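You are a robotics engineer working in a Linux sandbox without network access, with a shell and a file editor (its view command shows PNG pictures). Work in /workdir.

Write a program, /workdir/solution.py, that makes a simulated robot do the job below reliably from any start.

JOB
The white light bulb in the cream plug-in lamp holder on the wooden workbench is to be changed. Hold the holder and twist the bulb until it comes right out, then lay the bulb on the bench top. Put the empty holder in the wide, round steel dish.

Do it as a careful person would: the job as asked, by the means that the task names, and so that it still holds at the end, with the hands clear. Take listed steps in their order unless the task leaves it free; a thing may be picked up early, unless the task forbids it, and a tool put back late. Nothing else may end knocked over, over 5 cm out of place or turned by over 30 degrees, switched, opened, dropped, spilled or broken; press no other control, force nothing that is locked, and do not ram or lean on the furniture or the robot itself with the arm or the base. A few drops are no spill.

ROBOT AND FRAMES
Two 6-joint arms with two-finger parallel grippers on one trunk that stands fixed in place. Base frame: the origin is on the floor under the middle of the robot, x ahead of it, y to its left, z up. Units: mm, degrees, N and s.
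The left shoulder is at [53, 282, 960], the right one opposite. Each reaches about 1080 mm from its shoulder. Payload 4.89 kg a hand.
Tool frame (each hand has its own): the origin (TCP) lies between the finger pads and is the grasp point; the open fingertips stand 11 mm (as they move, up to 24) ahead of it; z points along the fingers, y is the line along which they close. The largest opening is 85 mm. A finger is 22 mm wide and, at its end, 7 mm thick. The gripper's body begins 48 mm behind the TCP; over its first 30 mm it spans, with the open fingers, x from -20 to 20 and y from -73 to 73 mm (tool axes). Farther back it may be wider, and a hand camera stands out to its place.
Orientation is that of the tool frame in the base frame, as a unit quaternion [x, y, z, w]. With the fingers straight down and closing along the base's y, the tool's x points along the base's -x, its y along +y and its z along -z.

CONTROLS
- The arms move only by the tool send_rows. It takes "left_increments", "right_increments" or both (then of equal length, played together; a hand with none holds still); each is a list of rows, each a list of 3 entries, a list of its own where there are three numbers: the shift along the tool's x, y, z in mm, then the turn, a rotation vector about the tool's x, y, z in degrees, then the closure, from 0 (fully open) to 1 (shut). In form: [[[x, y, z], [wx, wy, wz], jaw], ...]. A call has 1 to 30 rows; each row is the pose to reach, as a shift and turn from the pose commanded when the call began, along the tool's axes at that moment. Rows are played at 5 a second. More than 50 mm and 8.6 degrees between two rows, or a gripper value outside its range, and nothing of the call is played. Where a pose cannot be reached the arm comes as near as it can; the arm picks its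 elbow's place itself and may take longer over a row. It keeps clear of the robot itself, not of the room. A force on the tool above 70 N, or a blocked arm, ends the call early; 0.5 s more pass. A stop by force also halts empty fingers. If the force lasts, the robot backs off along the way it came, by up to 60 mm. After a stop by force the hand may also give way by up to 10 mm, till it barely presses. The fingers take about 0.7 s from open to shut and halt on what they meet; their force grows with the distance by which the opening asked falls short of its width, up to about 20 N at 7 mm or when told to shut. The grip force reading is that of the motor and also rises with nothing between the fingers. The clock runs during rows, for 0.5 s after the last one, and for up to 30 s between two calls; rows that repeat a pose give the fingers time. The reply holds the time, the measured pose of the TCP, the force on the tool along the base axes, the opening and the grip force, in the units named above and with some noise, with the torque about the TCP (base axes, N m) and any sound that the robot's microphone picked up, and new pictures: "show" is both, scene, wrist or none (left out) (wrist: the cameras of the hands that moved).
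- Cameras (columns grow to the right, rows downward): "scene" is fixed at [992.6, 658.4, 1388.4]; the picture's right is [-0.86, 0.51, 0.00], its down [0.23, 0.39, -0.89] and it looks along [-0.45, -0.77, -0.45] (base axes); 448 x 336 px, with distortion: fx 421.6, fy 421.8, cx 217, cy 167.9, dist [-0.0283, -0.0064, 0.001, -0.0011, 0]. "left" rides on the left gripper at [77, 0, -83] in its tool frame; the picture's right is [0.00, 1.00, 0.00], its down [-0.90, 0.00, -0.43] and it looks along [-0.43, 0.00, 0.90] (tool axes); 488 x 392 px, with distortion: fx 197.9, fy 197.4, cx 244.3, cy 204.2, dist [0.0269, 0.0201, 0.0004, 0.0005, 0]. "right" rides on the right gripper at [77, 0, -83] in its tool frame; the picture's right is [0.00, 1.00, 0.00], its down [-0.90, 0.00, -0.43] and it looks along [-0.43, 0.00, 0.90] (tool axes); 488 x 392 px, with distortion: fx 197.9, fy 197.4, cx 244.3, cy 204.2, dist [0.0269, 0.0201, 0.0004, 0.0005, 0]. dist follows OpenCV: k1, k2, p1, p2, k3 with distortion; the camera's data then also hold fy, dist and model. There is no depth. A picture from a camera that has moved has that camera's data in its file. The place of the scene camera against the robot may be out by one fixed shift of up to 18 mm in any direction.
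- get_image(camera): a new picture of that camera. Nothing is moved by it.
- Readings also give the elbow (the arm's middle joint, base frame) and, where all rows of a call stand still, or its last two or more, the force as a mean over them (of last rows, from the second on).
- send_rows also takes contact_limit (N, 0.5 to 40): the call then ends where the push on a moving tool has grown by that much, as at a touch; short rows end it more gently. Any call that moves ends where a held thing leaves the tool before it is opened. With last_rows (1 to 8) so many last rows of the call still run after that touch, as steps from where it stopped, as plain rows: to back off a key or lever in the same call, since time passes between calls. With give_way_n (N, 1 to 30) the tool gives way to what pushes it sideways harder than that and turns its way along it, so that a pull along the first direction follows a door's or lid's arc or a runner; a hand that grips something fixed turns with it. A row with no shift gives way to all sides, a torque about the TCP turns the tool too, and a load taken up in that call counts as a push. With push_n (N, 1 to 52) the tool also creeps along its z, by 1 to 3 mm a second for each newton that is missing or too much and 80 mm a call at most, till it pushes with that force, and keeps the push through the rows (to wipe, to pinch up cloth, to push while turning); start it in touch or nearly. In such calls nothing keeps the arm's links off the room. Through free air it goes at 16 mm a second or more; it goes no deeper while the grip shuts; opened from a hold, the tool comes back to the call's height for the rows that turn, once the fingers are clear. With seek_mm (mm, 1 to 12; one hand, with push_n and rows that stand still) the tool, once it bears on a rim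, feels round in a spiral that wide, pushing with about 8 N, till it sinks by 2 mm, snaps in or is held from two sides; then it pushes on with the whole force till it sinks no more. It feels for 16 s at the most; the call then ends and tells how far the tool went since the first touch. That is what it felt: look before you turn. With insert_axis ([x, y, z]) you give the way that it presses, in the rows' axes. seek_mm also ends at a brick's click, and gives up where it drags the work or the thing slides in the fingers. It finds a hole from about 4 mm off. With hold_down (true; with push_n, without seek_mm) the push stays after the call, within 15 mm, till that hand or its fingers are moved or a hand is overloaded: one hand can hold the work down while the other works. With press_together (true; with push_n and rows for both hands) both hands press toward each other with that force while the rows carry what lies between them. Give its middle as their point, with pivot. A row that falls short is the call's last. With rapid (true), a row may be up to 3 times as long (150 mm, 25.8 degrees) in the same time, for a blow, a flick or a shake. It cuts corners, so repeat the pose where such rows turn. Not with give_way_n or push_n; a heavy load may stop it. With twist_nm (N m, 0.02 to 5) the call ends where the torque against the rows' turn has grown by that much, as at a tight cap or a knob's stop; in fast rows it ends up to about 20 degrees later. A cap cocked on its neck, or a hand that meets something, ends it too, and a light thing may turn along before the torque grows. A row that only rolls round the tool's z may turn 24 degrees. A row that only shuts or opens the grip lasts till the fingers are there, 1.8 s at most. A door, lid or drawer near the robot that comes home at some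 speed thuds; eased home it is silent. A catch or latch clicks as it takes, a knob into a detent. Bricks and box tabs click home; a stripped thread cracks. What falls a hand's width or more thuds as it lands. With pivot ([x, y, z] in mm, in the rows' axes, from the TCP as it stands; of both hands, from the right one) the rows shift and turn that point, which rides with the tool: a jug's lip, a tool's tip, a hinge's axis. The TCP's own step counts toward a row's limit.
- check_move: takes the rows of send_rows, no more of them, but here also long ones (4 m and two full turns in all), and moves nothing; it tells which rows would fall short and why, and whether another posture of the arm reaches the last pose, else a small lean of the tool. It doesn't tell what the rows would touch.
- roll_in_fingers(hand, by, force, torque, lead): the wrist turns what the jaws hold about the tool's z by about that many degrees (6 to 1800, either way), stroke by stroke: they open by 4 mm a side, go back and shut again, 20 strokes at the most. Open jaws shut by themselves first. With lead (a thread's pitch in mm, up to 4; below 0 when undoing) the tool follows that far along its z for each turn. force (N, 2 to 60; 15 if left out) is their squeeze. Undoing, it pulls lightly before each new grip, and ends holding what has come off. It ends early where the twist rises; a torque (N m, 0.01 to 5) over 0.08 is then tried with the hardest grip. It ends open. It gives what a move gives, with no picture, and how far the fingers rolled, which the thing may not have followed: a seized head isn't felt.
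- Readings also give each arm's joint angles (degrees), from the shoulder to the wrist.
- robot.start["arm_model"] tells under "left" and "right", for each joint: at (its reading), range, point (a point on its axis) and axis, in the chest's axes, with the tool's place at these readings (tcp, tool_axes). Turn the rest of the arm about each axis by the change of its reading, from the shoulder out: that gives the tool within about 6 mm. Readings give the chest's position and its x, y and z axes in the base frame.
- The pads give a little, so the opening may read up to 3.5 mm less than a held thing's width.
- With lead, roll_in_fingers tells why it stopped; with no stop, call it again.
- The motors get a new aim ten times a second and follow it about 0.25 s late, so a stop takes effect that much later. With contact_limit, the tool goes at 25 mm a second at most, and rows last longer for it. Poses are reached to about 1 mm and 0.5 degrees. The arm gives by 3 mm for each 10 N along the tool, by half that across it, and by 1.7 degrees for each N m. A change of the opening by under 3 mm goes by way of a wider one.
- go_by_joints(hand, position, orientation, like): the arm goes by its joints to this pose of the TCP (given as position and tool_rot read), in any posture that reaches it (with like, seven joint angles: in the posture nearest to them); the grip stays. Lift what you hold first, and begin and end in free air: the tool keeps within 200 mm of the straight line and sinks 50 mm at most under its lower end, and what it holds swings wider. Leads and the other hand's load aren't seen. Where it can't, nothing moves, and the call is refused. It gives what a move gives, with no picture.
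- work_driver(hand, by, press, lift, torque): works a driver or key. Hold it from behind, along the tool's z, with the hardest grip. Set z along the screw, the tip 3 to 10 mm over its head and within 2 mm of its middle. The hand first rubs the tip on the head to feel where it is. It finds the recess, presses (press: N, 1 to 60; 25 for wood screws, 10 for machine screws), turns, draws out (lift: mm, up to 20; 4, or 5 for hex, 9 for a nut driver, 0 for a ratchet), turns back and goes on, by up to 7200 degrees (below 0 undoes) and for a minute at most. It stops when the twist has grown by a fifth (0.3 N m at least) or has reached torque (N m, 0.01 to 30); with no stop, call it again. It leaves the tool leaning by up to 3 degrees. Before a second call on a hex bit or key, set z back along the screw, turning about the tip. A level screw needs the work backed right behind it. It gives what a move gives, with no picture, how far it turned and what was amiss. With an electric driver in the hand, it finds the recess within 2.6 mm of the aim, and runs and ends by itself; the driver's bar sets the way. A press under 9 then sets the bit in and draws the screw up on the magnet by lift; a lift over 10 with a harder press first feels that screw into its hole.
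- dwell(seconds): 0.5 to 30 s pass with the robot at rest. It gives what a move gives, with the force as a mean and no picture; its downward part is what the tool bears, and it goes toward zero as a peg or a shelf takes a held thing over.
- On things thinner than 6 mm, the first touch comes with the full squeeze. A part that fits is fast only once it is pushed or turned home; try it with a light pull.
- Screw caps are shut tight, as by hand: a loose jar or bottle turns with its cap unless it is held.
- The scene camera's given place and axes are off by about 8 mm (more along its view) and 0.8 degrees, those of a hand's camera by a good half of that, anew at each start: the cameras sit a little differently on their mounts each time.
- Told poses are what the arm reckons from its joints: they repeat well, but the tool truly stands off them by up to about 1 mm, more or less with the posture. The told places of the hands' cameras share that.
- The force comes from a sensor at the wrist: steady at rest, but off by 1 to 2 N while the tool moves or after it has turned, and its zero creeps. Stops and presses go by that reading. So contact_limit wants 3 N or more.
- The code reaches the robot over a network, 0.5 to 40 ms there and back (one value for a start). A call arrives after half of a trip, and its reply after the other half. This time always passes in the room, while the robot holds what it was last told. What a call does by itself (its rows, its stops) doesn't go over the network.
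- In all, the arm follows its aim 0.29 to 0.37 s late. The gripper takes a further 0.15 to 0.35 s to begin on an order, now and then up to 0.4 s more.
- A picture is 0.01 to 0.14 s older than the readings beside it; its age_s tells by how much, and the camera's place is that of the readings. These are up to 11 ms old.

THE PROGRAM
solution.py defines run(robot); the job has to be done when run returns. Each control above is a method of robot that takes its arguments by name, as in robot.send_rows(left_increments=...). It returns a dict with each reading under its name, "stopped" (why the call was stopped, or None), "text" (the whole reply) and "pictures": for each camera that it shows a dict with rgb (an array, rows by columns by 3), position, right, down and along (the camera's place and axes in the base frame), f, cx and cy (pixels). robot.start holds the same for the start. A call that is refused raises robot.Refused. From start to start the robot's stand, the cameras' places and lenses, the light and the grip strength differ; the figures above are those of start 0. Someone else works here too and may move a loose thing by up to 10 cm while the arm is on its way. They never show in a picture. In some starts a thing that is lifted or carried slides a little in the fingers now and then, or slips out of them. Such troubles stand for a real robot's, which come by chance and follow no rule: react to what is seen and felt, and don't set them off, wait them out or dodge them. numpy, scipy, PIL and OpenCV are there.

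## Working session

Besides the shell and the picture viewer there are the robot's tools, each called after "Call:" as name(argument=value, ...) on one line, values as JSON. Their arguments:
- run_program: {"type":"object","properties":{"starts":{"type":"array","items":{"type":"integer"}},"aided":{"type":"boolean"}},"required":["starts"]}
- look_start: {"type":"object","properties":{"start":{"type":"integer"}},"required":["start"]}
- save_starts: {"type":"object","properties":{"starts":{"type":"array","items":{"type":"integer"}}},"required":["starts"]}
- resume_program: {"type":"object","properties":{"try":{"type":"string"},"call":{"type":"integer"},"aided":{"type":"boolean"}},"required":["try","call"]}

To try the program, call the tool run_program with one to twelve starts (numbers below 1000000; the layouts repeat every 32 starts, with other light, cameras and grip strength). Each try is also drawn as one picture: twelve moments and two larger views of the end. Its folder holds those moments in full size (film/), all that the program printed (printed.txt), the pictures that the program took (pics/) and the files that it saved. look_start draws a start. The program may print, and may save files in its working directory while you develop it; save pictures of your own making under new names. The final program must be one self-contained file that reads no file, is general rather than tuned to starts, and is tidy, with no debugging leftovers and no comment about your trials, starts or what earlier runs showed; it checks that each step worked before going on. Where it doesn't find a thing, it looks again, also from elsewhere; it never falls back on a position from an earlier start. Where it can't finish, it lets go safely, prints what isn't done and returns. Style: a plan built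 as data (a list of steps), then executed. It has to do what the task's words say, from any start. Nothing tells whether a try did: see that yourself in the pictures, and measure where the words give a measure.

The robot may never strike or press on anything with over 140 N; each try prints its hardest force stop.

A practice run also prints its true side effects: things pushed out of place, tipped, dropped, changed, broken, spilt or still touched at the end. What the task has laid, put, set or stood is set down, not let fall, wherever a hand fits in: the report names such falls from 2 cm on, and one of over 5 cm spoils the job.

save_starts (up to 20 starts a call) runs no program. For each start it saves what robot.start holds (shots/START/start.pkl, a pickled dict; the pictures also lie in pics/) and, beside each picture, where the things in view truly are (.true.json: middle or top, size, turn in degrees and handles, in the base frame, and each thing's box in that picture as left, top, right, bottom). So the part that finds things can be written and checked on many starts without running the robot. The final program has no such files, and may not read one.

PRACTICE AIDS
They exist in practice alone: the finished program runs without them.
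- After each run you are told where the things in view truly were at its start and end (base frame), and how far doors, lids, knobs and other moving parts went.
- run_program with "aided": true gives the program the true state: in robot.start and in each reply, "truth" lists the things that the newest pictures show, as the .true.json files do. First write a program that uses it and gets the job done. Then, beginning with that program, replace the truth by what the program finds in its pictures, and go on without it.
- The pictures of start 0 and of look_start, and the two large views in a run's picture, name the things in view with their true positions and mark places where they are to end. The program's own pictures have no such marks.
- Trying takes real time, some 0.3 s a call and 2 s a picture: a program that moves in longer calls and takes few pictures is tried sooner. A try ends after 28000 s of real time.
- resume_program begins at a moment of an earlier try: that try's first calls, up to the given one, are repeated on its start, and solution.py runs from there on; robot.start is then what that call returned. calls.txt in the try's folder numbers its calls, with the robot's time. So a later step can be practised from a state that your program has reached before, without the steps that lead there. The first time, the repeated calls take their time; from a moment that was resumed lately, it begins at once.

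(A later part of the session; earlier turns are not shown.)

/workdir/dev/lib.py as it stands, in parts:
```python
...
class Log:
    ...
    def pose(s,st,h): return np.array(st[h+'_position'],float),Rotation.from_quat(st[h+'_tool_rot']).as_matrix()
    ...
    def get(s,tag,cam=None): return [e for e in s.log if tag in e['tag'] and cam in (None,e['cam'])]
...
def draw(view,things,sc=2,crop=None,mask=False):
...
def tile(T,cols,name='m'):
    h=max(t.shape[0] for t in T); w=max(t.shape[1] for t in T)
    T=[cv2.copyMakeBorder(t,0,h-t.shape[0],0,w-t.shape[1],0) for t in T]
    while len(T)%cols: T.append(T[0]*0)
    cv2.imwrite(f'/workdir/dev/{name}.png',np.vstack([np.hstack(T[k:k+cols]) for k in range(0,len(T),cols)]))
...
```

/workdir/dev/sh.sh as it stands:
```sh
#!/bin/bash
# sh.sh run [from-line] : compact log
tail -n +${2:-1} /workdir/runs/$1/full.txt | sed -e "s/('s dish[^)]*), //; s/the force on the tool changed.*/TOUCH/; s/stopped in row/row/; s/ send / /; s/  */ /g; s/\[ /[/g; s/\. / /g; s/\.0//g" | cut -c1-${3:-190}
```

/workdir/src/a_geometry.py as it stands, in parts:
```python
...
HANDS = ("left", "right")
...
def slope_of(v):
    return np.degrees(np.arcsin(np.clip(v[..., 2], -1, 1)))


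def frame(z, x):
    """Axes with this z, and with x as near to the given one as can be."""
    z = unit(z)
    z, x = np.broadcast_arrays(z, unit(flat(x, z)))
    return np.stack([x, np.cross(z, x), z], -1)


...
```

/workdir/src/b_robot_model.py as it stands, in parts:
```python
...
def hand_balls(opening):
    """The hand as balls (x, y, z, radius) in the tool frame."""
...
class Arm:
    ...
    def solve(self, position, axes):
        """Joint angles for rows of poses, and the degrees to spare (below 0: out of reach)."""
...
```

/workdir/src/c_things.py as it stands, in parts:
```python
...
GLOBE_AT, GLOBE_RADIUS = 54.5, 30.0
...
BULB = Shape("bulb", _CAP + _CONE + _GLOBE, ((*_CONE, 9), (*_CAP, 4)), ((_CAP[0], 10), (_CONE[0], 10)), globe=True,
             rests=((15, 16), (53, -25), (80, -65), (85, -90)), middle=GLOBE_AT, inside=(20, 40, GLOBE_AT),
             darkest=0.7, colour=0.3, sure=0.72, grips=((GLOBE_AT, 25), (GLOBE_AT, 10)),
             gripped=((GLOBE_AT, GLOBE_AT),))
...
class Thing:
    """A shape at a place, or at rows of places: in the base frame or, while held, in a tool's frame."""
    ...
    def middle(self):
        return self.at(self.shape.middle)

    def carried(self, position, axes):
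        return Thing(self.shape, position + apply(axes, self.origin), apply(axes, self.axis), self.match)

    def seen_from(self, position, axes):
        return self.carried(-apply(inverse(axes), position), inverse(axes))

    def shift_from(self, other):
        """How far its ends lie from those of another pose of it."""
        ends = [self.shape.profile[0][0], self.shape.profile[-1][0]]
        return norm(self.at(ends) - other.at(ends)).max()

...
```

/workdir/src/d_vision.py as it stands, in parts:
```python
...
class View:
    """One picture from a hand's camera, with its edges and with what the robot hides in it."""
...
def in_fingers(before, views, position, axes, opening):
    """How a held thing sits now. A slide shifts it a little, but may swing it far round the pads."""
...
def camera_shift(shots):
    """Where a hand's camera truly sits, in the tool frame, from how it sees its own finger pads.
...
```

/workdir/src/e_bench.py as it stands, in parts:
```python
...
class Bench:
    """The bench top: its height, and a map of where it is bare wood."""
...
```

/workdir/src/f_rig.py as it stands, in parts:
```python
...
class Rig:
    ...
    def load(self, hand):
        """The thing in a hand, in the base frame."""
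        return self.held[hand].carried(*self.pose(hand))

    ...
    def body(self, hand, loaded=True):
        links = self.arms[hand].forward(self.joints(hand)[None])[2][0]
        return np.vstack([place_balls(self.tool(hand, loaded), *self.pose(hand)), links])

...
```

```bash
cd /workdir; dev/sh.sh 019_start124 1 200; ls runs/018_start124 runs/018_start124/pics | head -120; cat runs/018_start124/printed.txt
```

```text
 0 STEP look over the bench bench None
 3.3 #1 survey/overview/travel left 13 [801.8 70.3 1154.1] z [2 0 -10.] w 85.2 q [17 44 29 83 93 17.] F [0.1, 0.1, -1.1] 
 3.3 #2 PIC 0 survey/overview left [('holder', [923, 133, 901], 77), ('t bulb', [924, 60, 918], 77)]
 5.9 #3 survey/overview/travel left 9 [842.1 300 1154.3] z [2 -0 -10.] w 85.2 q [-1 36 43 90 90 -1.] F [1, -0.3, -0.2] 
 5.9 #4 PIC 1 survey/overview left [('holder', [923, 133, 901], 77), ('t bulb', [924, 60, 918], 77)]
 5.9 SHIFT [-0.8 0.1 1 ]
 9.6 #5 survey/overview/travel right 14 [801.8 -70.5 1154.6] z [2 0 -10.] w 85.2 q [17 44 29 83 93 17.] F [-0.7, 0.5, -0.4] 
 9.6 #6 PIC 2 survey/overview right [('holder', [923, 133, 901], 77), ('t bulb', [924, 60, 918], 77)]
 12.3 #7 survey/overview/travel right 9 [842 -300 1156.1] z [2 -0 -10.] w 85.2 q [-1 37 42 88 90 -1.] F [0.2, 0.8, 0.5] 
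 12.3 #8 PIC 3 survey/overview right [('holder', [923, 133, 901], 77), ('t bulb', [924, 60, 918], 77)]
 12.3 SHIFT [0.6 1.4 -2.3]
 12.3 SEARCH 7.2s lamp m=0.87 at [922.1 133.1 902.3] az -90 sl 14 err [-0.9 0.1 1.3] | lamp m=0.68 at [1012.3 53.4 899.9] az -173 sl 16 err [89.3 -79.6 -1.1] | lamp m=0.54 at [945.2 -47 912.8] az 102 
 12.3 SEARCH 0.5s dish m=0.99 at [878.3 -196.4 902.5] az 68 sl 90 err [-1.7 3.6 1.5] | dish m=0.50 at [968.2 2.9 906.6] az 152 sl 89 err [88.2 202.9 5.6] | dish m=0.49 at [963.7 -10.2 912.3] az 144 sl
 12.3 OK
 12.3 STEP take the lamp by its holder bench 880
 24.5 #9 take_lamp/find/close_look/travel left 10 [901.6 56.3 1052.1] z [3 -2 -9.] w 85.2 q [13 53 31 103 82 -20.] F [0.8, -2.6, -0.6] 
 24.5 #10 PIC 4 take_lamp/find/close_look left [('holder', [923, 133, 901], 77), ('t bulb', [924, 60, 918], 77)]
 27.1 #11 take_lamp/find/close_look/travel left 9 [896.1 39.8 1051.8] z [3 0 -9.] w 85.2 q [18 56 27 101 98 21.] F [0.6, 0.5, 0] 
 27.1 #12 PIC 5 take_lamp/find/close_look left [('holder', [923, 133, 901], 77), ('t bulb', [924, 60, 918], 77)]
 27.1 SEARCH 3.3s lamp m=0.98 at [922.4 132.9 901.4] az -89 sl 14 err [-0.6 -0.1 0.4] | lamp m=0.62 at [918.5 -199.7 903.8] az 118 sl 19 err [-4.5 -332.7 2.8] | lamp m=0.56 at [1016 50.3 909.2] az -17
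 32.8 #13 take_lamp/pick_up/make_way/travel right 8 [680.3 -401.1 1179.5] z [0 0 -10.] w 85.2 q [-11 16 66 83 90 -11.] F [0.2, 0.4, 0.6] 
 32.8 PLAN plan_grasp 1.1s [921.1 146.3 911.4]
 38.1 #14 take_lamp/pick_up/travel left 18 [910.3 176.8 1017.2] z [1 -3 -10.] w 53.2 q [3 54 31 92 74 96.] F [-0.2, 4.8, -1.6] 
 38.1 #15 PIC 6 take_lamp/pick_up/correct_aim/still_there left [('holder', [923, 133, 901], 77), ('t bulb', [924, 60, 918], 77)]
 38.1 FIT lamp m=0.70 at [921.3 134.9 903 ] az -89 sl 11 err [-1.7 1.9 2 ]
 38.1 FIT lamp m=0.70 at [921.3 134.9 903.1] az -89 sl 11 err [-1.7 1.9 2.1]
 42 #16 take_lamp/pick_up/feel left 14 [916 160.7 956.6] z [1 -3 -10.] w 53.2 q [4 56 36 99 74 96.] F [-0.1, 0, 0.7] 
 42 #17 PIC 7 take_lamp/pick_up/correct_aim/still_there left [('holder', [923, 133, 901], 77), ('t bulb', [924, 60, 918], 77)]
 42 FIT lamp m=0.70 at [921.4 135.2 899.8] az -89 sl 13 err [-1.6 2.2 -1.2]
 42 FIT lamp m=0.70 at [921.4 135.2 899.8] az -89 sl 13 err [-1.6 2.2 -1.2]
 45.2 #18 take_lamp/pick_up/close_on/feel left 11 [920.9 149 909.6] z [1 -3 -10.] w 53.2 q [5 59 38 104 74 97.] F [-0.2, 0.2, 0.2] 
 47.1 #19 take_lamp/pick_up/close_on/set_fingers left 3 [920.9 149 909.8] z [1 -3 -10.] w 32.5 q [5 59 38 104 74 97.] F [-0.1, 0.2, 0.5] 
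 48.7 #20 take_lamp/pick_up left 5 [920.4 149.2 945.7] z [1 -3 -10.] w 32.5 q [5 58 34 99 74 97.] F [-0.4, -0.4, -0.9] 
 48.7 #21 PIC 8 take_lamp/pick_up/measure_load left [('holder', [922, 133, 937], 77), ('t bulb', [923, 60, 954], 77)]
 48.7 FIT lamp m=0.60 at [921.8 135.8 934.4] az -90 sl 14 err [-0.2 2.8 -2.6] shift 2
 48.7 OK
 48.7 STEP twist the bulb right out bench 880
 48.7 PLAN plan_twisting 1.4s [881 322.9 961.3]
 53.7 #22 twist_bulb_out/bring/travel left 11 [881.8 322.5 961.2] z [1 -6 -8.] w 32.5 q [-13 46 58 102 52 58.] F [0.5, -0.4, -0.9] 
 53.7 #23 PIC 9 twist_bulb_out/bring/measure_load left [('holder', [879, 305, 958], 60), ('t bulb', [854, 245, 995], 60)]
 53.7 FIT lamp m=0.67 at [878.8 305.6 957.4] az -114 sl 30 err [-0.2 0.6 -0.6] shift 3
 60.6 #24 twist_bulb_out/travel right 26 [819.5 162.1 1039.7] z [4 8 -5.] w 85.2 q [21 52 58 159 54 148.] F [0.5, -1.3, 1.7] 
 61.6 #25 twist_bulb_out/travel right 2 [823.8 183.5 1034.6] z [4 8 -5.] w 85.2 q [22 55 54 160 53 154.] F [0.1, -2.1, 0.9] 
 61.6 #26 PIC 10 twist_bulb_out/measure_load left [('holder', [879, 305, 958], 60), ('t bulb', [854, 245, 995], 60)]
 61.6 #27 PIC 11 twist_bulb_out/measure_load right [('holder', [879, 305, 957], 60), ('t bulb', [854, 245, 995], 60)]
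 61.6 FIT lamp m=0.59 at [878.6 305.8 956.1] az -113 sl 29 err [-0.4 0.8 -0.9] shift 3
 67 #28 twist_bulb_out/close_on/feel right 14 [847.2 229.7 1002.1] z [3 8 -5.] w 85.2 q [24 66 39 157 53 155.] F [0.5, -0.4, 0.4] 
 69.3 #29 twist_bulb_out/close_on/set_fingers right 3 [847 229.5 1002.6] z [3 8 -5.] w 59.2 q [24 66 39 157 53 155.] F [-1.1, -0.9, 0.1] 
 108 #30 roll twist_bulb_out right 0 [841.2 218.2 1008.1] z [3 8 -5.] w 59.2 q [23 63 43 157 54 -156.] F [-1.4, 4.1, -1.1] it has come off its thread and is still held 
 109.2 #31 twist_bulb_out/set_fingers right 3 [841.2 218.3 1007.8] z [3 8 -5.] w 59.2 q [23 63 43 157 54 -156.] F [-1.7, 3.9, -1.5] 
 111.2 #32 twist_bulb_out/back_off/feel right 7 [831.5 196.6 1021.7] z [3 8 -5.] w 59.2 q [22 58 50 159 53 -157.] F [0.6, 0.2, -0.1] 
 111.2 #33 PIC 12 twist_bulb_out/measure_load left [('holder', [879, 304, 958], 60), ('t bulb', [840, 213, 1013], 61)]
 111.2 #34 PIC 13 twist_bulb_out/measure_load right [('holder', [879, 304, 958], 60), ('t bulb', [840, 213, 1013], 61)]
 111.2 FIT holder m=0.58 at [878.3 303.3 955.5] az -114 sl 30 err [-0.7 -0.7 -2.5] shift 2
 111.2 OK
 111.2 STEP lay the bulb on the bench top bench 880
 115.1 #35 lay_bulb/make_way/travel left 7 [881.6 425.6 950.3] z [1 -6 -8.] w 32.5 q [-20 48 54 95 53 49.] F [0, -0.5, -1.4] 
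 115.1 PLAN plan_set_down 0.4s [816 196 910.]
 121.5 #36 lay_bulb/bring/travel right 26 [824.7 196.5 998 ] z [3 8 -6.] w 59.2 q [22 59 48 149 51 -24.] F [-0.1, -0.9, 0.1] 
 127.3 #37 lay_bulb/bring/travel right 26 [817 195.6 974.8] z [2 8 -6.] w 59.2 q [22 60 45 139 50 108.] F [2.3, -3.2, 1.3] 
 129.2 #38 lay_bulb/bring/travel right 6 [816.2 196.1 969.8] z [1 8 -6.] w 59.2 q [22 60 45 137 49 134.] F [2.2, -3.8, 1.4] 
 129.2 #39 PIC 14 lay_bulb/bring/measure_load right [('holder', [879, 407, 947], 60), ('t bulb', [819, 210, 958], 52)]
 129.2 FIT bulb m=0.66 at [818.6 209 956.4] az -100 sl 37 err [-0.4 -1 -1.6] shift 4
 132.3 #40 lay_bulb/lower/feel right 8 [817.9 205.5 940.8] z [1 8 -6.] w 59.2 q [22 63 44 139 50 134.] F [-0.3, -0.2, -0.6] 
 134.4 #41 lay_bulb/lower/feel right 19 [816.9 201.8 928.6] z [1 8 -6.] w 59.2 q [22 63 45 141 49 134.] F [0.6, 0, -0.6] row 8 (right hand): TOUCH
 137.3 #42 lay_bulb/lower/feel right 11 [820 213.7 910 ] z [1 8 -6.] w 58.9 q [23 66 42 142 49 136.] F [-0.6, -1.1, 4.3] 
 138.9 #43 lay_bulb/release/set_fingers right 3 [819.4 214.7 907.5] z [1 8 -6.] w 77.2 q [23 66 42 142 50 135.] F [-0.8, 0.6, 0.5] 
 141.9 #44 lay_bulb/release/feel right 12 [815.2 191.3 957 ] z [1 8 -6.] w 77.2 q [21 60 46 139 49 134.] F [-0.3, -0.2, -0.9] 
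 141.9 OK
 141.9 STEP see that the bulb lies there bench 880
 147.6 #45 check_bulb/find/close_look/travel right 25 [768.4 203.2 1044.8] z [5 1 -9.] w 77.2 q [37 56 33 116 103 23.] F [-0.4, 2.4, -1.1] 
 147.6 #46 PIC 15 check_bulb/find/close_look right [('holder', [879, 407, 947], 60), ('t bulb', [821, 231, 905], 74)]
 149.7 #47 check_bulb/find/close_look/travel right 6 [776.3 181.1 1045.4] z [4 3 -9.] w 77.2 q [31 50 44 124 88 -3.] F [-1.6, 2.2, -0.9] 
 149.7 #48 PIC 16 check_bulb/find/close_look right [('holder', [879, 407, 947], 60), ('t bulb', [821, 231, 905], 74)]
 149.7 SEARCH 1.8s bulb m=0.93 at [819 232 904.8] az -96 sl 15 err [-2 1 -0.2] | bulb m=0.80 at [834 219 904.] az -161 sl 19 err [13 -12 -1.] | bulb m=0.69 at [806.2 223.5 919.5] az -39 sl -35 err [-1
 149.7 OK
 149.7 STEP put the holder in the dish bench 880
 149.7 PLAN plan_set_down 0.3s None
 157.1 #49 put_holder_in_dish/hand_over/make_way/travel right 22 [679.2 -399.3 1181.9] z [-0 -0 -10.] w 85.2 q [-10 16 66 82 90 -10.] F [-0.3, 1.5, -1.5] 
 157.1 PLAN plan_hand_over 0.1s [867.4 160.1 965.5]
 161.7 #50 put_holder_in_dish/hand_over/bring/travel left 19 [867.7 160.1 964.8] z [-0 -7 -7.] w 32.5 q [-3 51 51 95 45 -6.] F [-0.1, -4.2, -0.7] 
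 161.7 #51 PIC 17 put_holder_in_dish/hand_over/bring/measure_load left [('holder', [855, 151, 956], 90), ('t bulb', [821, 231, 905], 74)]
 161.7 FIT holder m=0.61 at [854.7 150.7 955.8] az -179 sl -0 err [-0.3 -0.3 -0.2] shift 2
 167.2 #52 put_holder_in_dish/hand_over/travel right 20 [792 102.4 1006.4] z [4 6 -6.] w 61.2 q [20 44 73 160 62 41.] F [-1.9, 1.6, -0.7] 
 167.2 #53 PIC 18 put_holder_in_dish/hand_over/measure_load left [('holder', [855, 151, 956], 90), ('t bulb', [821, 231, 905], 74)]
 167.2 #54 PIC 19 put_holder_in_dish/hand_over/measure_load right [('holder', [855, 151, 956], 90), ('t bulb', [821, 231, 905], 74)]
 167.2 FIT holder m=0.60 at [854.4 151.1 955.9] az -179 sl 0 err [-0.6 0.1 -0.1] shift 0
 172.2 #55 put_holder_in_dish/hand_over/close_on/feel right 16 [821.3 146.4 959 ] z [4 6 -6.] w 61.2 q [22 53 62 160 64 43.] F [0.1, 0.1, 0.2] 
 174.5 #56 put_holder_in_dish/hand_over/close_on/set_fingers right 3 [821.3 146.5 959.1] z [4 6 -6.] w 40.4 q [22 53 62 160 64 43.] F [0.4, -0.8, 0] 
 176.1 #57 put_holder_in_dish/hand_over/set_fingers left 3 [867.5 160.3 964.8] z [-1 -7 -7.] w 54.8 q [-3 51 51 94 45 -7.] F [0.8, -4.1, -1.1] 
 179.3 #58 put_holder_in_dish/hand_over/back_off/feel left 13 [870.2 202.9 1007.3] z [-1 -7 -7.] w 54.8 q [-6 50 46 86 46 -11.] F [-0.4, 0, -0.5] 
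 182.4 #59 put_holder_in_dish/hand_over/make_way/travel left 12 [680.1 399.7 1180.6] z [-0 0 -10.] w 85.2 q [-11 16 66 82 90 -11.] F [-0.8, -0.7, 2] 
 182.4 PLAN plan_set_down 1.1s [849.9 -192.3 928.3]
 188.2 #60 put_holder_in_dish/bring/travel right 20 [850.2 -191.9 989.1] z [2 -0 -10.] w 40.4 q [8 42 57 109 93 17.] F [0.6, -0.1, -0.4] 
 188.2 #61 PIC 20 put_holder_in_dish/bring/measure_load right [('holder', [881, -197, 976], 75), ('t bulb', [821, 231, 905], 74)]
 188.2 FIT holder m=0.69 at [879.6 -196.9 975.4] az 170 sl 16 err [-1.4 0.1 -0.6] shift 1
 188.2 #62 PIC 21 put_holder_in_dish/still_there right [('holder', [881, -197, 976], 75), ('t bulb', [821, 231, 905], 74)]
 188.2 FIT dish m=0.72 at [879.1 -198 899.8] az -6 sl 90 err [-0.9 2 -1.2]
 188.2 FIT dish m=0.72 at [879.1 -198 899.8] az -7 sl 90 err [-0.9 2 -1.2]
 191.5 #63 put_holder_in_dish/lower/feel right 8 [850.2 -192.8 958 ] z [2 -0 -10.] w 40.4 q [8 43 60 113 93 17.] F [0.1, -0.2, -0.3] 
 195 #64 put_holder_in_dish/lower/feel right 23 [850.1 -192.6 928.5] z [2 -0 -10.] w 40.4 q [8 44 62 117 93 17.] F [0.5, -0.2, 2] row 15 (right hand): TOUCH
 196.6 #65 put_holder_in_dish/release/set_fingers right 3 [850.1 -192.5 928.5] z [2 -0 -10.] w 58.4 q [8 44 62 117 93 17.] F [0.7, -0.2, 0.1] 
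 199.6 #66 put_holder_in_dish/release/feel right 12 [845.5 -191.6 983.6] z [2 -0 -10.] w 58.4 q [8 42 59 111 93 17.] F [-0.1, 0.4, -1.4] 
 201.5 #67 put_holder_in_dish/dish_shows_holder/close_look/travel right 6 [879.3 -197.8 1053.6] z [1 -1 -10.] w 58.4 q [8 50 34 91 97 43.] F [0.5, 0.4, -0.1] 
 201.5 #68 PIC 22 put_holder_in_dish/dish_shows_holder/close_look right [('holder', [879, -202, 912], 84), ('t bulb', [821, 231, 905], 74)]
 205.2 #69 put_holder_in_dish/dish_shows_holder/close_look/travel right 14 [879.7 -197.9 1054.3] z [1 1 -10.] w 58.4 q [4 47 39 94 84 -30.] F [-1.3, 1.1, -1.2] 
 205.2 #70 PIC 23 put_holder_in_dish/dish_shows_holder/close_look right [('holder', [879, -202, 912], 84), ('t bulb', [821, 231, 905], 74)]
 205.2 FIT dish m=0.78 at [879.3 -197.5 900.6] az -52 sl 90 err [-0.7 2.5 -0.4]
 205.2 SEARCH 2.1s holder m=0.65 at [877.6 -200 911.3] az 170 sl 4 err [-1.4 2 -0.7] | holder m=0.39 at [861.4 -193.9 912.2] az -8 sl -7 err [-17.6 8.1 0.2] | holder m=0.35 at [860.6 -196.9 913.8] az 
 205.2 OK
 205.2 STEP take the hands clear bench 880
 210.6 #71 withdraw/make_way/travel right 12 [679.8 -399.6 1180.1] z [0 0 -10.] w 85.2 q [-11 16 66 82 90 -11.] F [-0.2, 0.3, -0.3] 
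 210.6 OK
runs/018_start124:
calls.txt
film
film.png
pics
printed.txt
solution.py

runs/018_start124/pics:
000_left.json
000_left.png
000_right.json
000_right.png
000_scene.json
000_scene.png
002_left.json
002_left.png
005_left.json
005_left.png
007_right.json
007_right.png
010_right.json
010_right.png
013_left.json
013_left.png
015_left.json
015_left.png
020_left.json
020_left.png
022_left.json
022_left.png
027_left.json
027_left.png
030_left.json
030_left.png
034_left.json
034_left.png
035_right.json
035_right.png
043_left.json
043_left.png
044_right.json
044_right.png
052_right.json
052_right.png
054_right.json
054_right.png
077_left.json
077_left.png
079_left.json
079_left.png
081_right.json
081_right.png
084_right.json
084_right.png
087_right.json
087_right.png
090_right.json
090_right.png
092_right.json
092_right.png
094_right.json
094_right.png
102_left.json
102_left.png
105_left.json
105_left.png
108_left.json
108_left.png
110_left.json
110_left.png
117_left.json
117_left.png
119_left.json
119_left.png
121_left.json
121_left.png
124_left.json
124_left.png
127_left.json
127_left.png
129_left.json
129_left.png
132_left.json
132_left.png
134_left.json
134_left.png
136_right.json
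136_right.png
138_right.json
138_right.png
142_right.json
142_right.png
144_right.json
144_right.png
146_right.json
146_right.png
148_right.json
148_right.png
151_left.json
151_left.png
153_left.json
153_left.png
156_left.json
156_left.png
158_left.json
158_left.png
161_left.json
161_left.png
163_left.json
163_left.png
165_right.json
165_right.png
167_right.json
167_right.png
171_right.json
171_right.png
173_right.json
173_right.png
175_right.json
lay the bulb on the bench top: the bulb met something above the bench top
lay the bulb on the bench top: no hand reaches the bulb
lay the bulb on the bench top: the bulb is nowhere to be seen
lay the bulb on the bench top: no hand reaches the bulb
lay the bulb on the bench top: the bulb is nowhere to be seen
lay the bulb on the bench top: no hand reaches the bulb
lay the bulb on the bench top: the bulb is nowhere to be seen
Not done: lay the bulb on the bench top; see that the bulb lies there; put the holder in the dish.
```

```bash
cd /workdir; cat runs/018_start124/calls.txt | cut -c1-200 | sed -n 1,110p; cat runs/018_start124/pics/002_left.json; cat dev/lib.py; cat dev/t2.py; cat dev/pm.py
```

```text
1 3.3 s send_rows
2 3.3 s get_image
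3 5.9 s send_rows
4 5.9 s get_image
5 9.5 s send_rows
6 9.5 s get_image
7 12.1 s send_rows
8 12.1 s get_image
9 24.1 s send_rows
10 24.1 s get_image
11 26.6 s send_rows
12 26.6 s get_image
13 32.0 s send_rows
14 37.6 s send_rows
15 37.6 s get_image
16 41.5 s send_rows
17 41.5 s get_image
18 44.7 s send_rows
19 46.5 s send_rows
20 48.1 s send_rows
21 48.1 s get_image
22 54.2 s send_rows
23 54.2 s get_image
24 61.2 s send_rows
25 62.2 s send_rows
26 62.2 s get_image
27 62.4 s get_image
28 67.5 s send_rows
29 69.3 s send_rows
30 108.0 s roll_in_fingers
31 109.2 s send_rows
32 111.2 s send_rows
33 111.2 s get_image
34 111.3 s get_image
35 114.9 s send_rows
36 121.1 s send_rows
37 126.9 s send_rows
38 128.7 s send_rows
39 128.7 s get_image
40 131.2 s send_rows
41 131.2 s get_image
42 134.2 s send_rows
43 135.9 s send_rows
44 137.2 s send_rows
45 138.7 s send_rows
46 140.0 s send_rows
47 146.2 s send_rows
48 148.2 s send_rows
49 150.4 s send_rows
50 152.6 s send_rows
51 155.6 s send_rows
52 156.7 s send_rows
53 158.4 s send_rows
54 161.4 s send_rows
55 163.9 s dwell
56 166.7 s send_rows
57 172.2 s send_rows
58 177.3 s send_rows
59 177.3 s get_image
60 180.9 s send_rows
61 180.9 s get_image
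62 186.1 s send_rows
63 186.1 s get_image
64 188.8 s send_rows
65 188.8 s get_image
66 191.2 s send_rows
67 197.6 s send_rows
68 197.6 s get_image
69 201.3 s send_rows
70 201.3 s get_image
71 208.1 s send_rows
72 208.1 s get_image
73 211.8 s send_rows
74 211.8 s get_image
75 217.1 s send_rows
76 218.4 s send_rows
77 219.4 s send_rows
78 221.2 s send_rows
79 224.3 s send_rows
80 226.7 s send_rows
81 226.8 s get_image
82 229.4 s send_rows
83 229.4 s get_image
84 231.7 s send_rows
85 237.6 s send_rows
86 237.6 s get_image
87 241.2 s send_rows
88 241.2 s get_image
89 246.2 s send_rows
90 254.6 s send_rows
91 261.8 s dwell
92 264.8 s send_rows
93 264.9 s get_image
94 268.5 s send_rows
95 268.5 s get_image
96 273.2 s send_rows
97 273.2 s get_image
98 275.9 s send_rows
99 275.9 s get_image
100 278.4 s send_rows
101 284.2 s send_rows
102 284.2 s get_image
103 287.9 s send_rows
104 287.9 s get_image
105 293.5 s send_rows
106 293.5 s get_image
107 297.1 s send_rows
108 297.1 s get_image
109 302.4 s send_rows
110 302.4 s get_image
{"position": [711.4, 69.4, 1223.1], "right": [-0.0033, 1.0, 0.0057], "down": [0.8153, -0.0007, 0.579], "along": [0.579, 0.0065, -0.8153], "f": 197.9, "cx": 244.3, "cy": 204.2, "fy": 197.4, "dist": [0.0269, 0.0201, 0.0004, 0.0005, 0], "model": "radial", "age_s": 0.03}import glob,pickle,sys,time,numpy as np
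np.set_printoptions(precision=1,suppress=True,linewidth=200)
for _f in sorted(glob.glob('/workdir/src/*.py')): exec(compile(open(_f).read(),_f,'exec'))
HN,BN,DN='plug-in lamp holder','light bulb','steel parts dish'
SH={s.name:s for s in (LAMP,HOLDER,BULB,DISH)}
class Log:
    def __init__(s,run):
        d=pickle.load(open(f'/workdir/runs/{run}/log.pkl','rb')); s.log=d['log']; s.start=d['start']; s.d=d
        s.arms={h:Arm(s.start['arm_model'][h],np.array(s.start['chest position'])) for h in HANDS}
        s.shift=s.log[-1].get('shift') or {h:np.zeros(3) for h in HANDS}
    def pose(s,st,h): return np.array(st[h+'_position'],float),Rotation.from_quat(st[h+'_tool_rot']).as_matrix()
    def balls(s,st):
        out=[]
        for h in HANDS:
            q=np.array(st[h+'_joint angles'])[Arm.JOINTS][None]
            out+= [s.arms[h].forward(q)[2][0],place_balls(hand_balls(min(85,st[h+'_gripper_width'])),*s.pose(st,h))]
        return np.vstack(out)
    def view(s,e):
        return View(e['pic'],s.pose(e['state'],e['cam'])[1]@s.shift[e['cam']],s.balls(e['state']))
    def get(s,tag,cam=None): return [e for e in s.log if tag in e['tag'] and cam in (None,e['cam'])]
    def truth(s,e,n):
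        t=[t for t in e['state'].get('truth',[]) if t['name']==n]; return np.array(t[0]['centre']) if t else None
    def shots(s,h):
        E=s.get('survey',h)[:2]
        return [(s.view(e),*s.pose(e['state'],h),e['state'][h+'_gripper_width']) for e in E]
    def calibrate(s):
        for h in HANDS: s.shift[h]=np.zeros(3); s.shift[h]=camera_shift(s.shots(h))
    def bench(s):
        return Bench([[s.view(e) for e in s.get('survey',h)[:2]] for h in HANDS])
def draw(view,things,sc=2,crop=None,mask=False):
    im=cv2.resize(view.picture['rgb'][:,:,::-1].copy(),None,fx=sc,fy=sc,interpolation=cv2.INTER_CUBIC)
    if mask: im[cv2.resize(view.depth,None,fx=sc,fy=sc,interpolation=0)<5000,2]=140
    for t in things:
        p,_=outline(t.shape,t.origin[None],t.axis[None],view.position); seen=in_sight(t,p[0],view); u,v=view.project(p[0])
        for a,b in zip(u[seen],v[seen]): cv2.circle(im,(int((a+.5)*sc),int((b+.5)*sc)),max(1,int(sc/3)),(0,255,0),-1)
    if crop:
        t=things[0]; u,v=view.project(t.at(0 if t.shape is not HOLDER else -30.)[None]); r=int(crop*sc)
        im=cv2.copyMakeBorder(im,r,r,r,r,0); x,y=int(np.clip(u[0],0,487)*sc),int(np.clip(v[0],0,391)*sc); im=im[y:y+2*r,x:x+2*r].copy()
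    return im
def tile(T,cols,name='m'):
    h=max(t.shape[0] for t in T); w=max(t.shape[1] for t in T)
    T=[cv2.copyMakeBorder(t,0,h-t.shape[0],0,w-t.shape[1],0) for t in T]
    while len(T)%cols: T.append(T[0]*0)
    cv2.imwrite(f'/workdir/dev/{name}.png',np.vstack([np.hstack(T[k:k+cols]) for k in range(0,len(T),cols)]))
def true_held(L,e,h):
    """true pose of the thing in hand h, base frame"""
    n,o,a=e['held'][h]; P,R=L.pose(e['state'],h); T={t['name']:t for t in e['state'].get('truth',[])}
    name=BN if n=='bulb' else HN
    if name not in T: return None
    c=np.array(T[name]['centre']); z=np.cos(np.radians(T[name]['tilt']))
    if n=='lamp' and BN in T:
        ax=unit(np.array(T[BN]['centre'])-c); ax=unit(flat(ax))*np.sqrt(1-z*z)+UP*z
    else:
        th=np.radians(np.arange(-180,180,0.25)); A=np.stack([np.cos(th),0*th,np.sin(th)],1); W=A@R.T
        s0=35. if n=='bulb' else -40.
        loc=R.T@(c-P); off=norm(flat(loc[None],A)) if n!='bulb' else norm(loc+A*19.5)
        ax=W[np.argmin(100*abs(W[:,2]-z)+2*(1-A@a)+0.2*off)]
    return Thing(SH[n],c-ax*(35. if n=='bulb' else -40.),ax)
_vi=View.__init__
def _vi2(s,picture,*a): s.picture=picture; _vi(s,picture,*a)
View.__init__=_vi2
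exec(open('/workdir/dev/lib.py').read())
class FakeRobot:
    class Refused(Exception): pass
def rig_at(L,e,bench=None):
    r=FakeRobot(); r.start=L.start; J=Job(r); J.readings.update(e['state']); J.camera_shift=L.shift
    J.bench=bench or L.bench(); 
    for h,(n,o,a) in e['held'].items(): J.held[h]=Thing(SH[n],o,a)
    d=[L.truth(x,DN) for x in L.log if L.truth(x,DN) is not None]
    if d: J.lying[DISH]=Thing(DISH,d[0]-21*UP,UP)
    return J
if __name__=='__main__':
  for run in ('012_start19','012_start15'):
    L=Log(run); e=L.get('twist_bulb_out/measure_load')[0]; J=rig_at(L,e)
    t=time.time(); p,a=plan_twisting(J,'left'); lamp=J.held['left'].carried(p,a); g,f=facing_globe(lamp)
    b=J.bodies('right',g[None],f[None],ROLLING_HAND)
    print(run,time.time()-t,p,lamp.origin,lamp.axis*10,slope_of(lamp.axis),'globe',g,'links over top',J.bench.over_top(b[:,len(ROLLING_HAND):]),'dish gap',J.clear_of_things(b),J.arms['right'].solve(g[None],f[None]))
import sys,cv2,glob,numpy as np
# pm.py run cols scale prefix...
run=sys.argv[1]; cols=int(sys.argv[2]); sc=float(sys.argv[3]); T=[]
for p in sys.argv[4:]:
    for f in sorted(glob.glob(f'/workdir/runs/{run}/pics/{int(p):03d}_*.png')):
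        im=cv2.resize(cv2.imread(f),(int(488*sc),int(392*sc)),interpolation=cv2.INTER_CUBIC); cv2.putText(im,f.split('/')[-1],(5,18),0,0.55,(0,255,255),1); T.append(im)
while len(T)%cols: T.append(T[0]*0)
cv2.imwrite('/workdir/dev/m.png',np.vstack([np.hstack(T[k:k+cols]) for k in range(0,len(T),cols)]))
```

```bash
cd /workdir; cat > dev/t17.py <<'E'
exec(open('/workdir/dev/lib.py').read())
import json,os
L0=Log('019_start124')
def pic(run,n):
    f=glob.glob(f'/workdir/runs/{run}/pics/{n:03d}_*.png')[0]; d=json.load(open(f[:-4]+'.json')); d['rgb']=cv2.imread(f)[:,:,::-1].copy(); return d,f.split('_')[-1][:-4]
def campose(d):
    # tool pose from camera data, given mount of first log entry
    return np.array(d['position']),np.array([d['right'],d['down'],d['along']]).T
def toolpose(run,n):
    d,h=pic(run,n); d0,_=[pic(run,0) for _ in (0,)][0]
    f=f'/workdir/runs/{run}/pics/000_{h}.json'; d0=json.load(open(f))
    return d,h,d0
if __name__=='__main__':
    run='018_start124'
    files=sorted(glob.glob(f'runs/{run}/pics/*.png')); nums=[int(os.path.basename(f)[:3]) for f in files if not '000_' in f]
    print(nums[:30])
    mount={}
    for h in HANDS:
        e=L0.get('survey',h)[0]; P,R=L0.pose(e['state'],h); c,A=campose(e['pic']); mount[h]=(R.T@(c-P),R.T@A)
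    def tp(n):
        d,h=pic(run,n); c,A=campose(d); R=A@mount[h][1].T; R=frame(R[:,2],R[:,0]); return d,h,c-R@mount[h][0],R
    pairs=[]
    for h,ns in (('left',(2,5)),('right',(7,10))):
        sh=[]
        for n in ns:
            d,_,P,R=tp(n); q=L0.arms[h].solve(P[None],R[None])[0]; b=L0.arms[h].body(q,hand_balls(85))[0]
            sh.append((View(d,np.zeros(3),b),P,R,85.))
        s=camera_shift(sh); print(h,s)
        for v,P,R,_ in sh: v.position+=R@s
        pairs.append([x[0] for x in sh])
    B=Bench(pairs); print('height',B.height)
    for n in nums[4:30]:
        d,h,P,R=tp(n); print(n,h,P,R[:,2]*10,R[:,0]*10)
E
python3 dev/t17.py; python3 dev/pm.py 018_start124 3 1.0 43 44 52 54 77 79
```

```text
[2, 5, 7, 10, 13, 15, 20, 22, 27, 30, 34, 35, 43, 44, 52, 54, 77, 79, 81, 84, 87, 90, 92, 94, 102, 105, 108, 110, 117, 119]
left [-1.1  0.2  1. ]
right [ 0.6  1.6 -2.3]
height 880.0
13 left [ 900.6   56.6 1053.5] [ 2.8 -2.  -9.4] [-7.7  5.4 -3.4]
15 left [ 896.1   39.3 1052.7] [ 3.4  0.2 -9.4] [-9.4 -0.8 -3.4]
20 left [ 910.4  178.5 1017.5] [ 1.  -2.7 -9.6] [ 0.2 -9.6  2.7]
22 left [915.4 160.6 957. ] [ 1.  -2.8 -9.6] [ 0.2 -9.6  2.8]
27 left [919.4 149.6 946.8] [ 0.9 -2.8 -9.6] [ 0.2 -9.6  2.8]
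30 left [881.8 324.5 960.5] [ 1.  -6.2 -7.8] [-3.7 -7.5  5.5]
34 left [881.  324.2 960.4] [ 1.  -6.2 -7.8] [-3.7 -7.5  5.5]
35 right [ 823.5  184.5 1031.7] [ 3.6  7.9 -5. ] [2.1 4.5 8.7]
43 left [880.8 323.  960.5] [ 1.  -6.2 -7.8] [-3.7 -7.5  5.5]
44 right [ 828.7  197.5 1022.1] [ 3.6  7.8 -5.1] [ 8.3 -0.2  5.5]
52 right [814.9 195.6 969.4] [ 1.3  7.5 -6.4] [1.2 6.3 7.7]
54 right [816.7 197.6 977.5] [-0.   8.2 -5.7] [-0.   5.7  8.2]
77 left [ 895.7  253.3 1054.1] [ 1.4 -1.  -9.8] [-8.1  5.6 -1.7]
79 left [ 895.4  254.3 1054.6] [ 1.4  1.  -9.8] [-8.1 -5.6 -1.7]
81 right [ 801.4  -69.7 1154.9] [ 1.8  0.  -9.8] [-9.8  0.  -1.8]
84 right [ 842.4 -300.1 1155.8] [ 1.7  0.  -9.9] [-9.9 -0.  -1.7]
87 right [ 834.5 -476.8 1051.5] [  0.   0. -10.] [-8.2  5.8 -0. ]
90 right [ 834.4 -445.  1051.7] [ -0.   0. -10.] [-8.2 -5.7 -0. ]
92 right [ 903.4 -333.8 1053.4] [ 1.4 -1.  -9.8] [-8.1  5.7 -1.7]
94 right [ 903.2 -332.6 1054.4] [ 1.4  0.9 -9.9] [-8.1 -5.6 -1.7]
102 left [ 801.    69.5 1154.6] [ 1.7  0.  -9.9] [-9.9  0.  -1.7]
105 left [ 841.6  301.1 1155.8] [ 1.8  0.  -9.8] [-9.8 -0.  -1.8]
108 left [ 910.8  229.1 1053.1] [ 1.4 -1.  -9.9] [-8.1  5.7 -1.7]
110 left [ 912.4  229.7 1055.3] [ 1.4  1.  -9.8] [-8.1 -5.6 -1.7]
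117 left [ 910.9  228.8 1054.6] [ 1.4 -1.  -9.9] [-8.1  5.6 -1.7]
119 left [ 911.8  230.2 1055.1] [ 1.4  1.  -9.8] [-8.1 -5.6 -1.7]
```

View /workdir/dev/m.png

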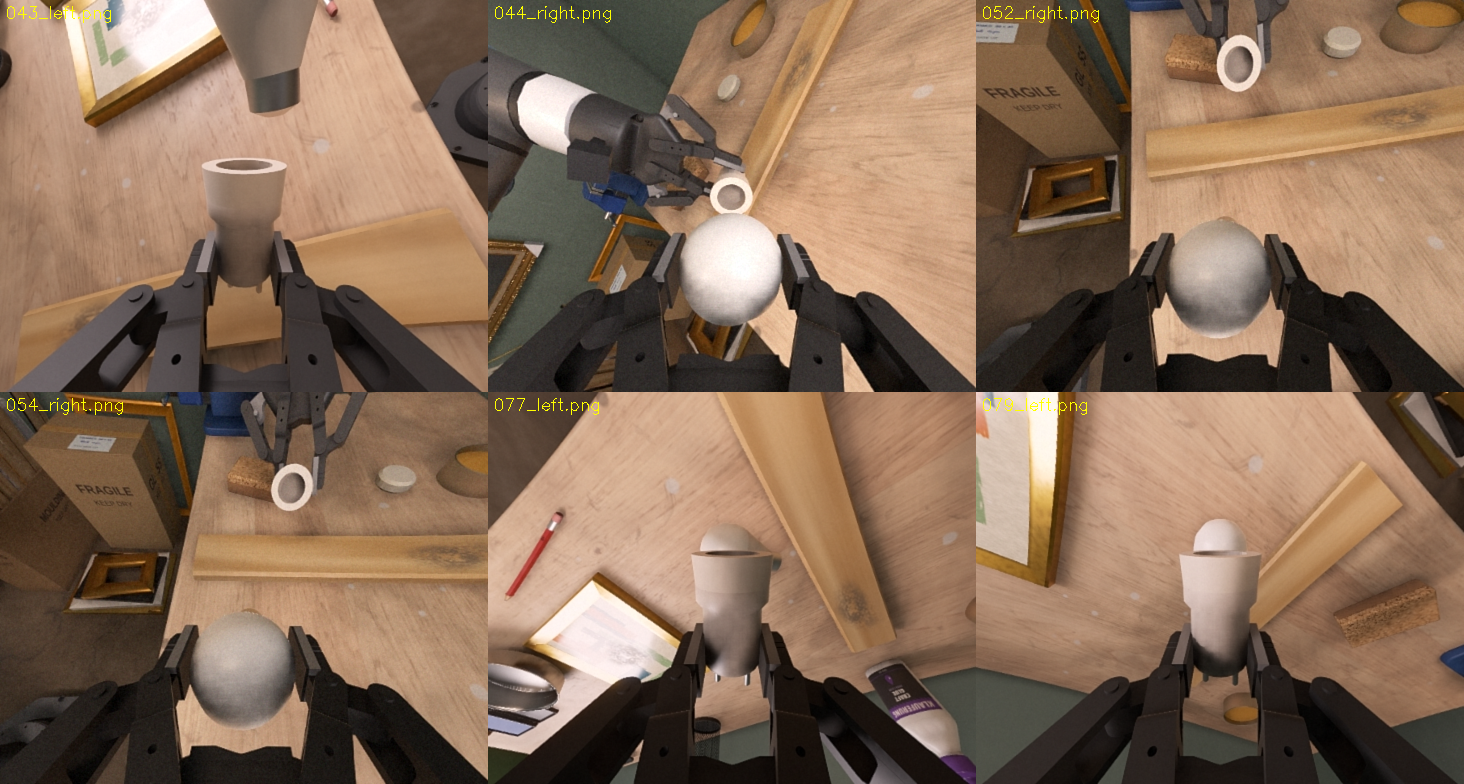

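```bash
cd /workdir; cat > dev/t18.py <<'E'
exec(open('/workdir/dev/t17.py').read().split("if __name__")[0])
run='018_start124'
mount={}
for h in HANDS:
    e=L0.get('survey',h)[0]; P,R=L0.pose(e['state'],h); c,A=campose(e['pic']); mount[h]=(R.T@(c-P),R.T@A)
shift={'left':np.array([-1.1,.2,1.]),'right':np.array([.6,1.6,-2.3])}
def tp(n):
    d,h=pic(run,n); c,A=campose(d); R=A@mount[h][1].T; R=frame(R[:,2],R[:,0]); return d,h,c-R@mount[h][0],R
def view(n,w):
    d,h,P,R=tp(n); q=L0.arms[h].solve(P[None],R[None])[0]; b=L0.arms[h].body(q,hand_balls(w))[0]
    return View(d,R@shift[h],b),P,R
if __name__=='__main__':
    held=Thing(BULB,np.array([0,0,GLOBE_AT]),np.array([0,0,-1.]))
    T=[]
    for n in (52,54):
        v,P,R=view(n,59.2); before=held.carried(P,R); s=in_fingers(before,[v],P,R,59.2); held=s.seen_from(P,R)
        print(n,s.match,s.shift_from(before),held.middle(),held.axis*10,'slope',slope_of(s.axis),s.middle())
        T.append(draw(v,[s],3,80))
    tile(T,2)
E
python3 dev/t18.py
cat > solution.py <<'E'
def run(robot):
    s=robot.start
    for k,v in s.items():
        if k not in ('pictures','text','arm_model'): print(k,v)
E
```

```text
52 0.4604887354257811 10.946367991535148 [-7.6  0.1  3. ] [  0.4   0.2 -10. ] slope 42.52106320541461 [814.5 193.  961.7]
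54 0.46527656982358434 57.5888047351265 [-6.9 -0.   2. ] [ 8.2 -0.1 -5.7] slope 89.385902870107 [816.7 195.3 970.7]
```

Call:
resume_program(try="018_start124", call=41, aided=true)

```text
start 124: the program ran to its end; ended at 131 s after 0 calls; force stops 0; side effects: lamp holder is still touched; bulb is still touched; picture: runs/020_start124/film.png
truly, at the start (base frame, mm): plug-in lamp holder middle [923.0, 133.0, 901.0], turned 56.0 degrees; steel parts dish middle [880.0, -200.0, 901.0], turned 0.0 degrees
truly, at the end (base frame, mm): plug-in lamp holder middle [879.0, 407.0, 946.0], turned 78.0 degrees; steel parts dish middle [880.0, -200.0, 901.0], turned 0.0 degrees; light bulb middle [819.0, 209.0, 959.0], turned 103.0 degrees; sanding block middle [848.0, 510.0, 895.0], turned -20.0 degrees; bare pine moulding middle [963.0, 350.0, 888.0], turned 90.0 degrees; pencil middle [773.0, 30.0, 884.0], turned -82.0 degrees; foam wax pad middle [1068.0, 520.0, 889.0]; left finishing bench drawer middle [958.0, 473.0, 741.0], slid to 0.0 (shut 0.0, open 385.0); small glazed picture middle [958.0, -10.0, 887.0], turned -86.0 degrees; open wax tin middle [1188.0, 520.0, 895.0], turned 0.0 degrees; vice jaw middle [733.0, 770.0, 950.0], slid to -0.0 (shut 0.0, open 80.0); vice screw bar middle [658.0, 770.0, 926.0], turned to -0.0 degrees (shut 0.0, open 200.0)
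truly, parts that move: right finishing bench drawer slides from 0 (shut) to 385 (open) mm: 0 at the start, 0 to 0 on the way, 0 at the end; left finishing bench drawer slides from 0 (shut) to 385 (open) mm: 0 at the start, 0 to 0 on the way, 0 at the end; vice jaw slides from 0 (shut) to 80 (open) mm: -0 at the start, -0 to -0 on the way, -0 at the end; vice screw bar turns from 0 (shut) to 200 (open) degrees: -0 at the start, -0 to -0 on the way, -0 at the end
st_force [-0.1, -0.2, -1.9]
left_torque [-0.11, -0.01, 0.01]
left_gripper_width 32.5
left_gripper_force 29.9
left_joint angles [-20.4, 48.7, 0.0, 53.7, 93.7, 52.6, 46.8]
left_elbow [362.1, 525.0, 1240.1]
right_position [816.4, 198.4, 978.0]
right_tool_rot [0.626, 0.629, 0.327, -0.326]
right_wrist_force [2.2, -4.2, 1.1]
right_torque [0.12, 0.14, 0.19]
right_gripper_width 58.9
right_gripper_force 29.4
right_joint angles [20.1, 63.6, 0.0, 37.6, 127.3, 39.7, 122.2]
right_elbow [414.9, -282.1, 1149.0]
chest position [0.0, -0.1, 960.1]
chest axes [[1.0, 0.0, 0.0], [0.0, 1.0, 0.0], [0.0, 0.0, 1.0]]
taken 
truth [{'name': 'plug-in lamp holder', 'centre': [879.0, 407.0, 946.0], 'size': [42.0, 42.0, 81.0], 'yaw': 78.0, 'tilt': 60, 'foot_top_z': [906.0, 986.0]}, {'name': 'steel parts dish', 'centre': [880.0, -200.0, 901.0], 'size': [150.0, 146.0, 42.0], 'yaw': 0.0, 'tilt': 0, 'foot_top_z': [880.0, 922.0]}, {'name': 'light bulb', 'centre': [819.0, 209.0, 959.0], 'size': [60.0, 60.0, 99.0], 'yaw': 103.0, 'tilt': 44, 'foot_top_z': [898.0, 1020.0]}, {'name': 'sanding block', 'centre': [848.0, 510.0, 895.0], 'size': [110.0, 62.0, 30.0], 'yaw': -20.0, 'tilt': 0, 'foot_top_z': [880.0, 910.0]}, {'name': 'bare pine moulding', 'centre': [963.0, 350.0, 888.0], 'size': [70.0, 420.0, 16.0], 'yaw': 90.0, 'tilt': 0, 'foot_top_z': [880.0,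 896.0]}, {'name': 'pencil', 'centre': [773.0, 30.0, 884.0], 'size': [172.0, 8.0, 8.0], 'yaw': -82.0, 'tilt': 0, 'foot_top_z': [880.0, 888.0]}, {'name': 'foam wax pad', 'centre': [1068.0, 520.0, 889.0], 'corners': [[1055.0, 545.0, 889.0], [1043.0, 507.0, 889.0], [1081.0, 495.0, 889.0], [1093.0, 533.0, 889.0]], 'top_z': 898.0}, {'name': 'left finishing bench drawer', 'centre': [958.0, 473.0, 741.0], 'handles': [[760.0, 473.0, 764.0]], 'moves': 'slides', 'axis': [-1.0, 0.0, 0.0], 'now': 0.0, 'shut_open': [0.0, 385.0]}, {'name': 'small glazed picture', 'centre': [958.0, -10.0, 887.0], 'size': [200.0, 250.0, 15.0], 'yaw': -86.0, 'tilt': 0, 'foot_top_z': [880.0, 895.0]}, {'name': 'open wax tin', 'centre': [1188.0, 520.0, 895.0], 'size': [90.0, 90.0, 30.0], 'yaw': 0.0, 'tilt': 0, 'foot_top_z': [880.0, 910.0]}, {'name': 'vice jaw', 'centre': [733.0, 770.0, 950.0], 'moves': 'slides', 'axis': [-1.0, 0.0, 0.0], 'now': -0.0, 'shut_open': [0.0, 80.0]}, {'name': 'vice screw bar', 'centre': [658.0, 770.0, 926.0], 'handles': [[656.0, 770.0, 926.0]], 'moves': 'turns', 'axis': [1.0, 0.0, 0.0], 'pivot': [674.0, 770.0, 926.0], 'now': -0.0, 'shut_open': [0.0, 200.0]}]
```

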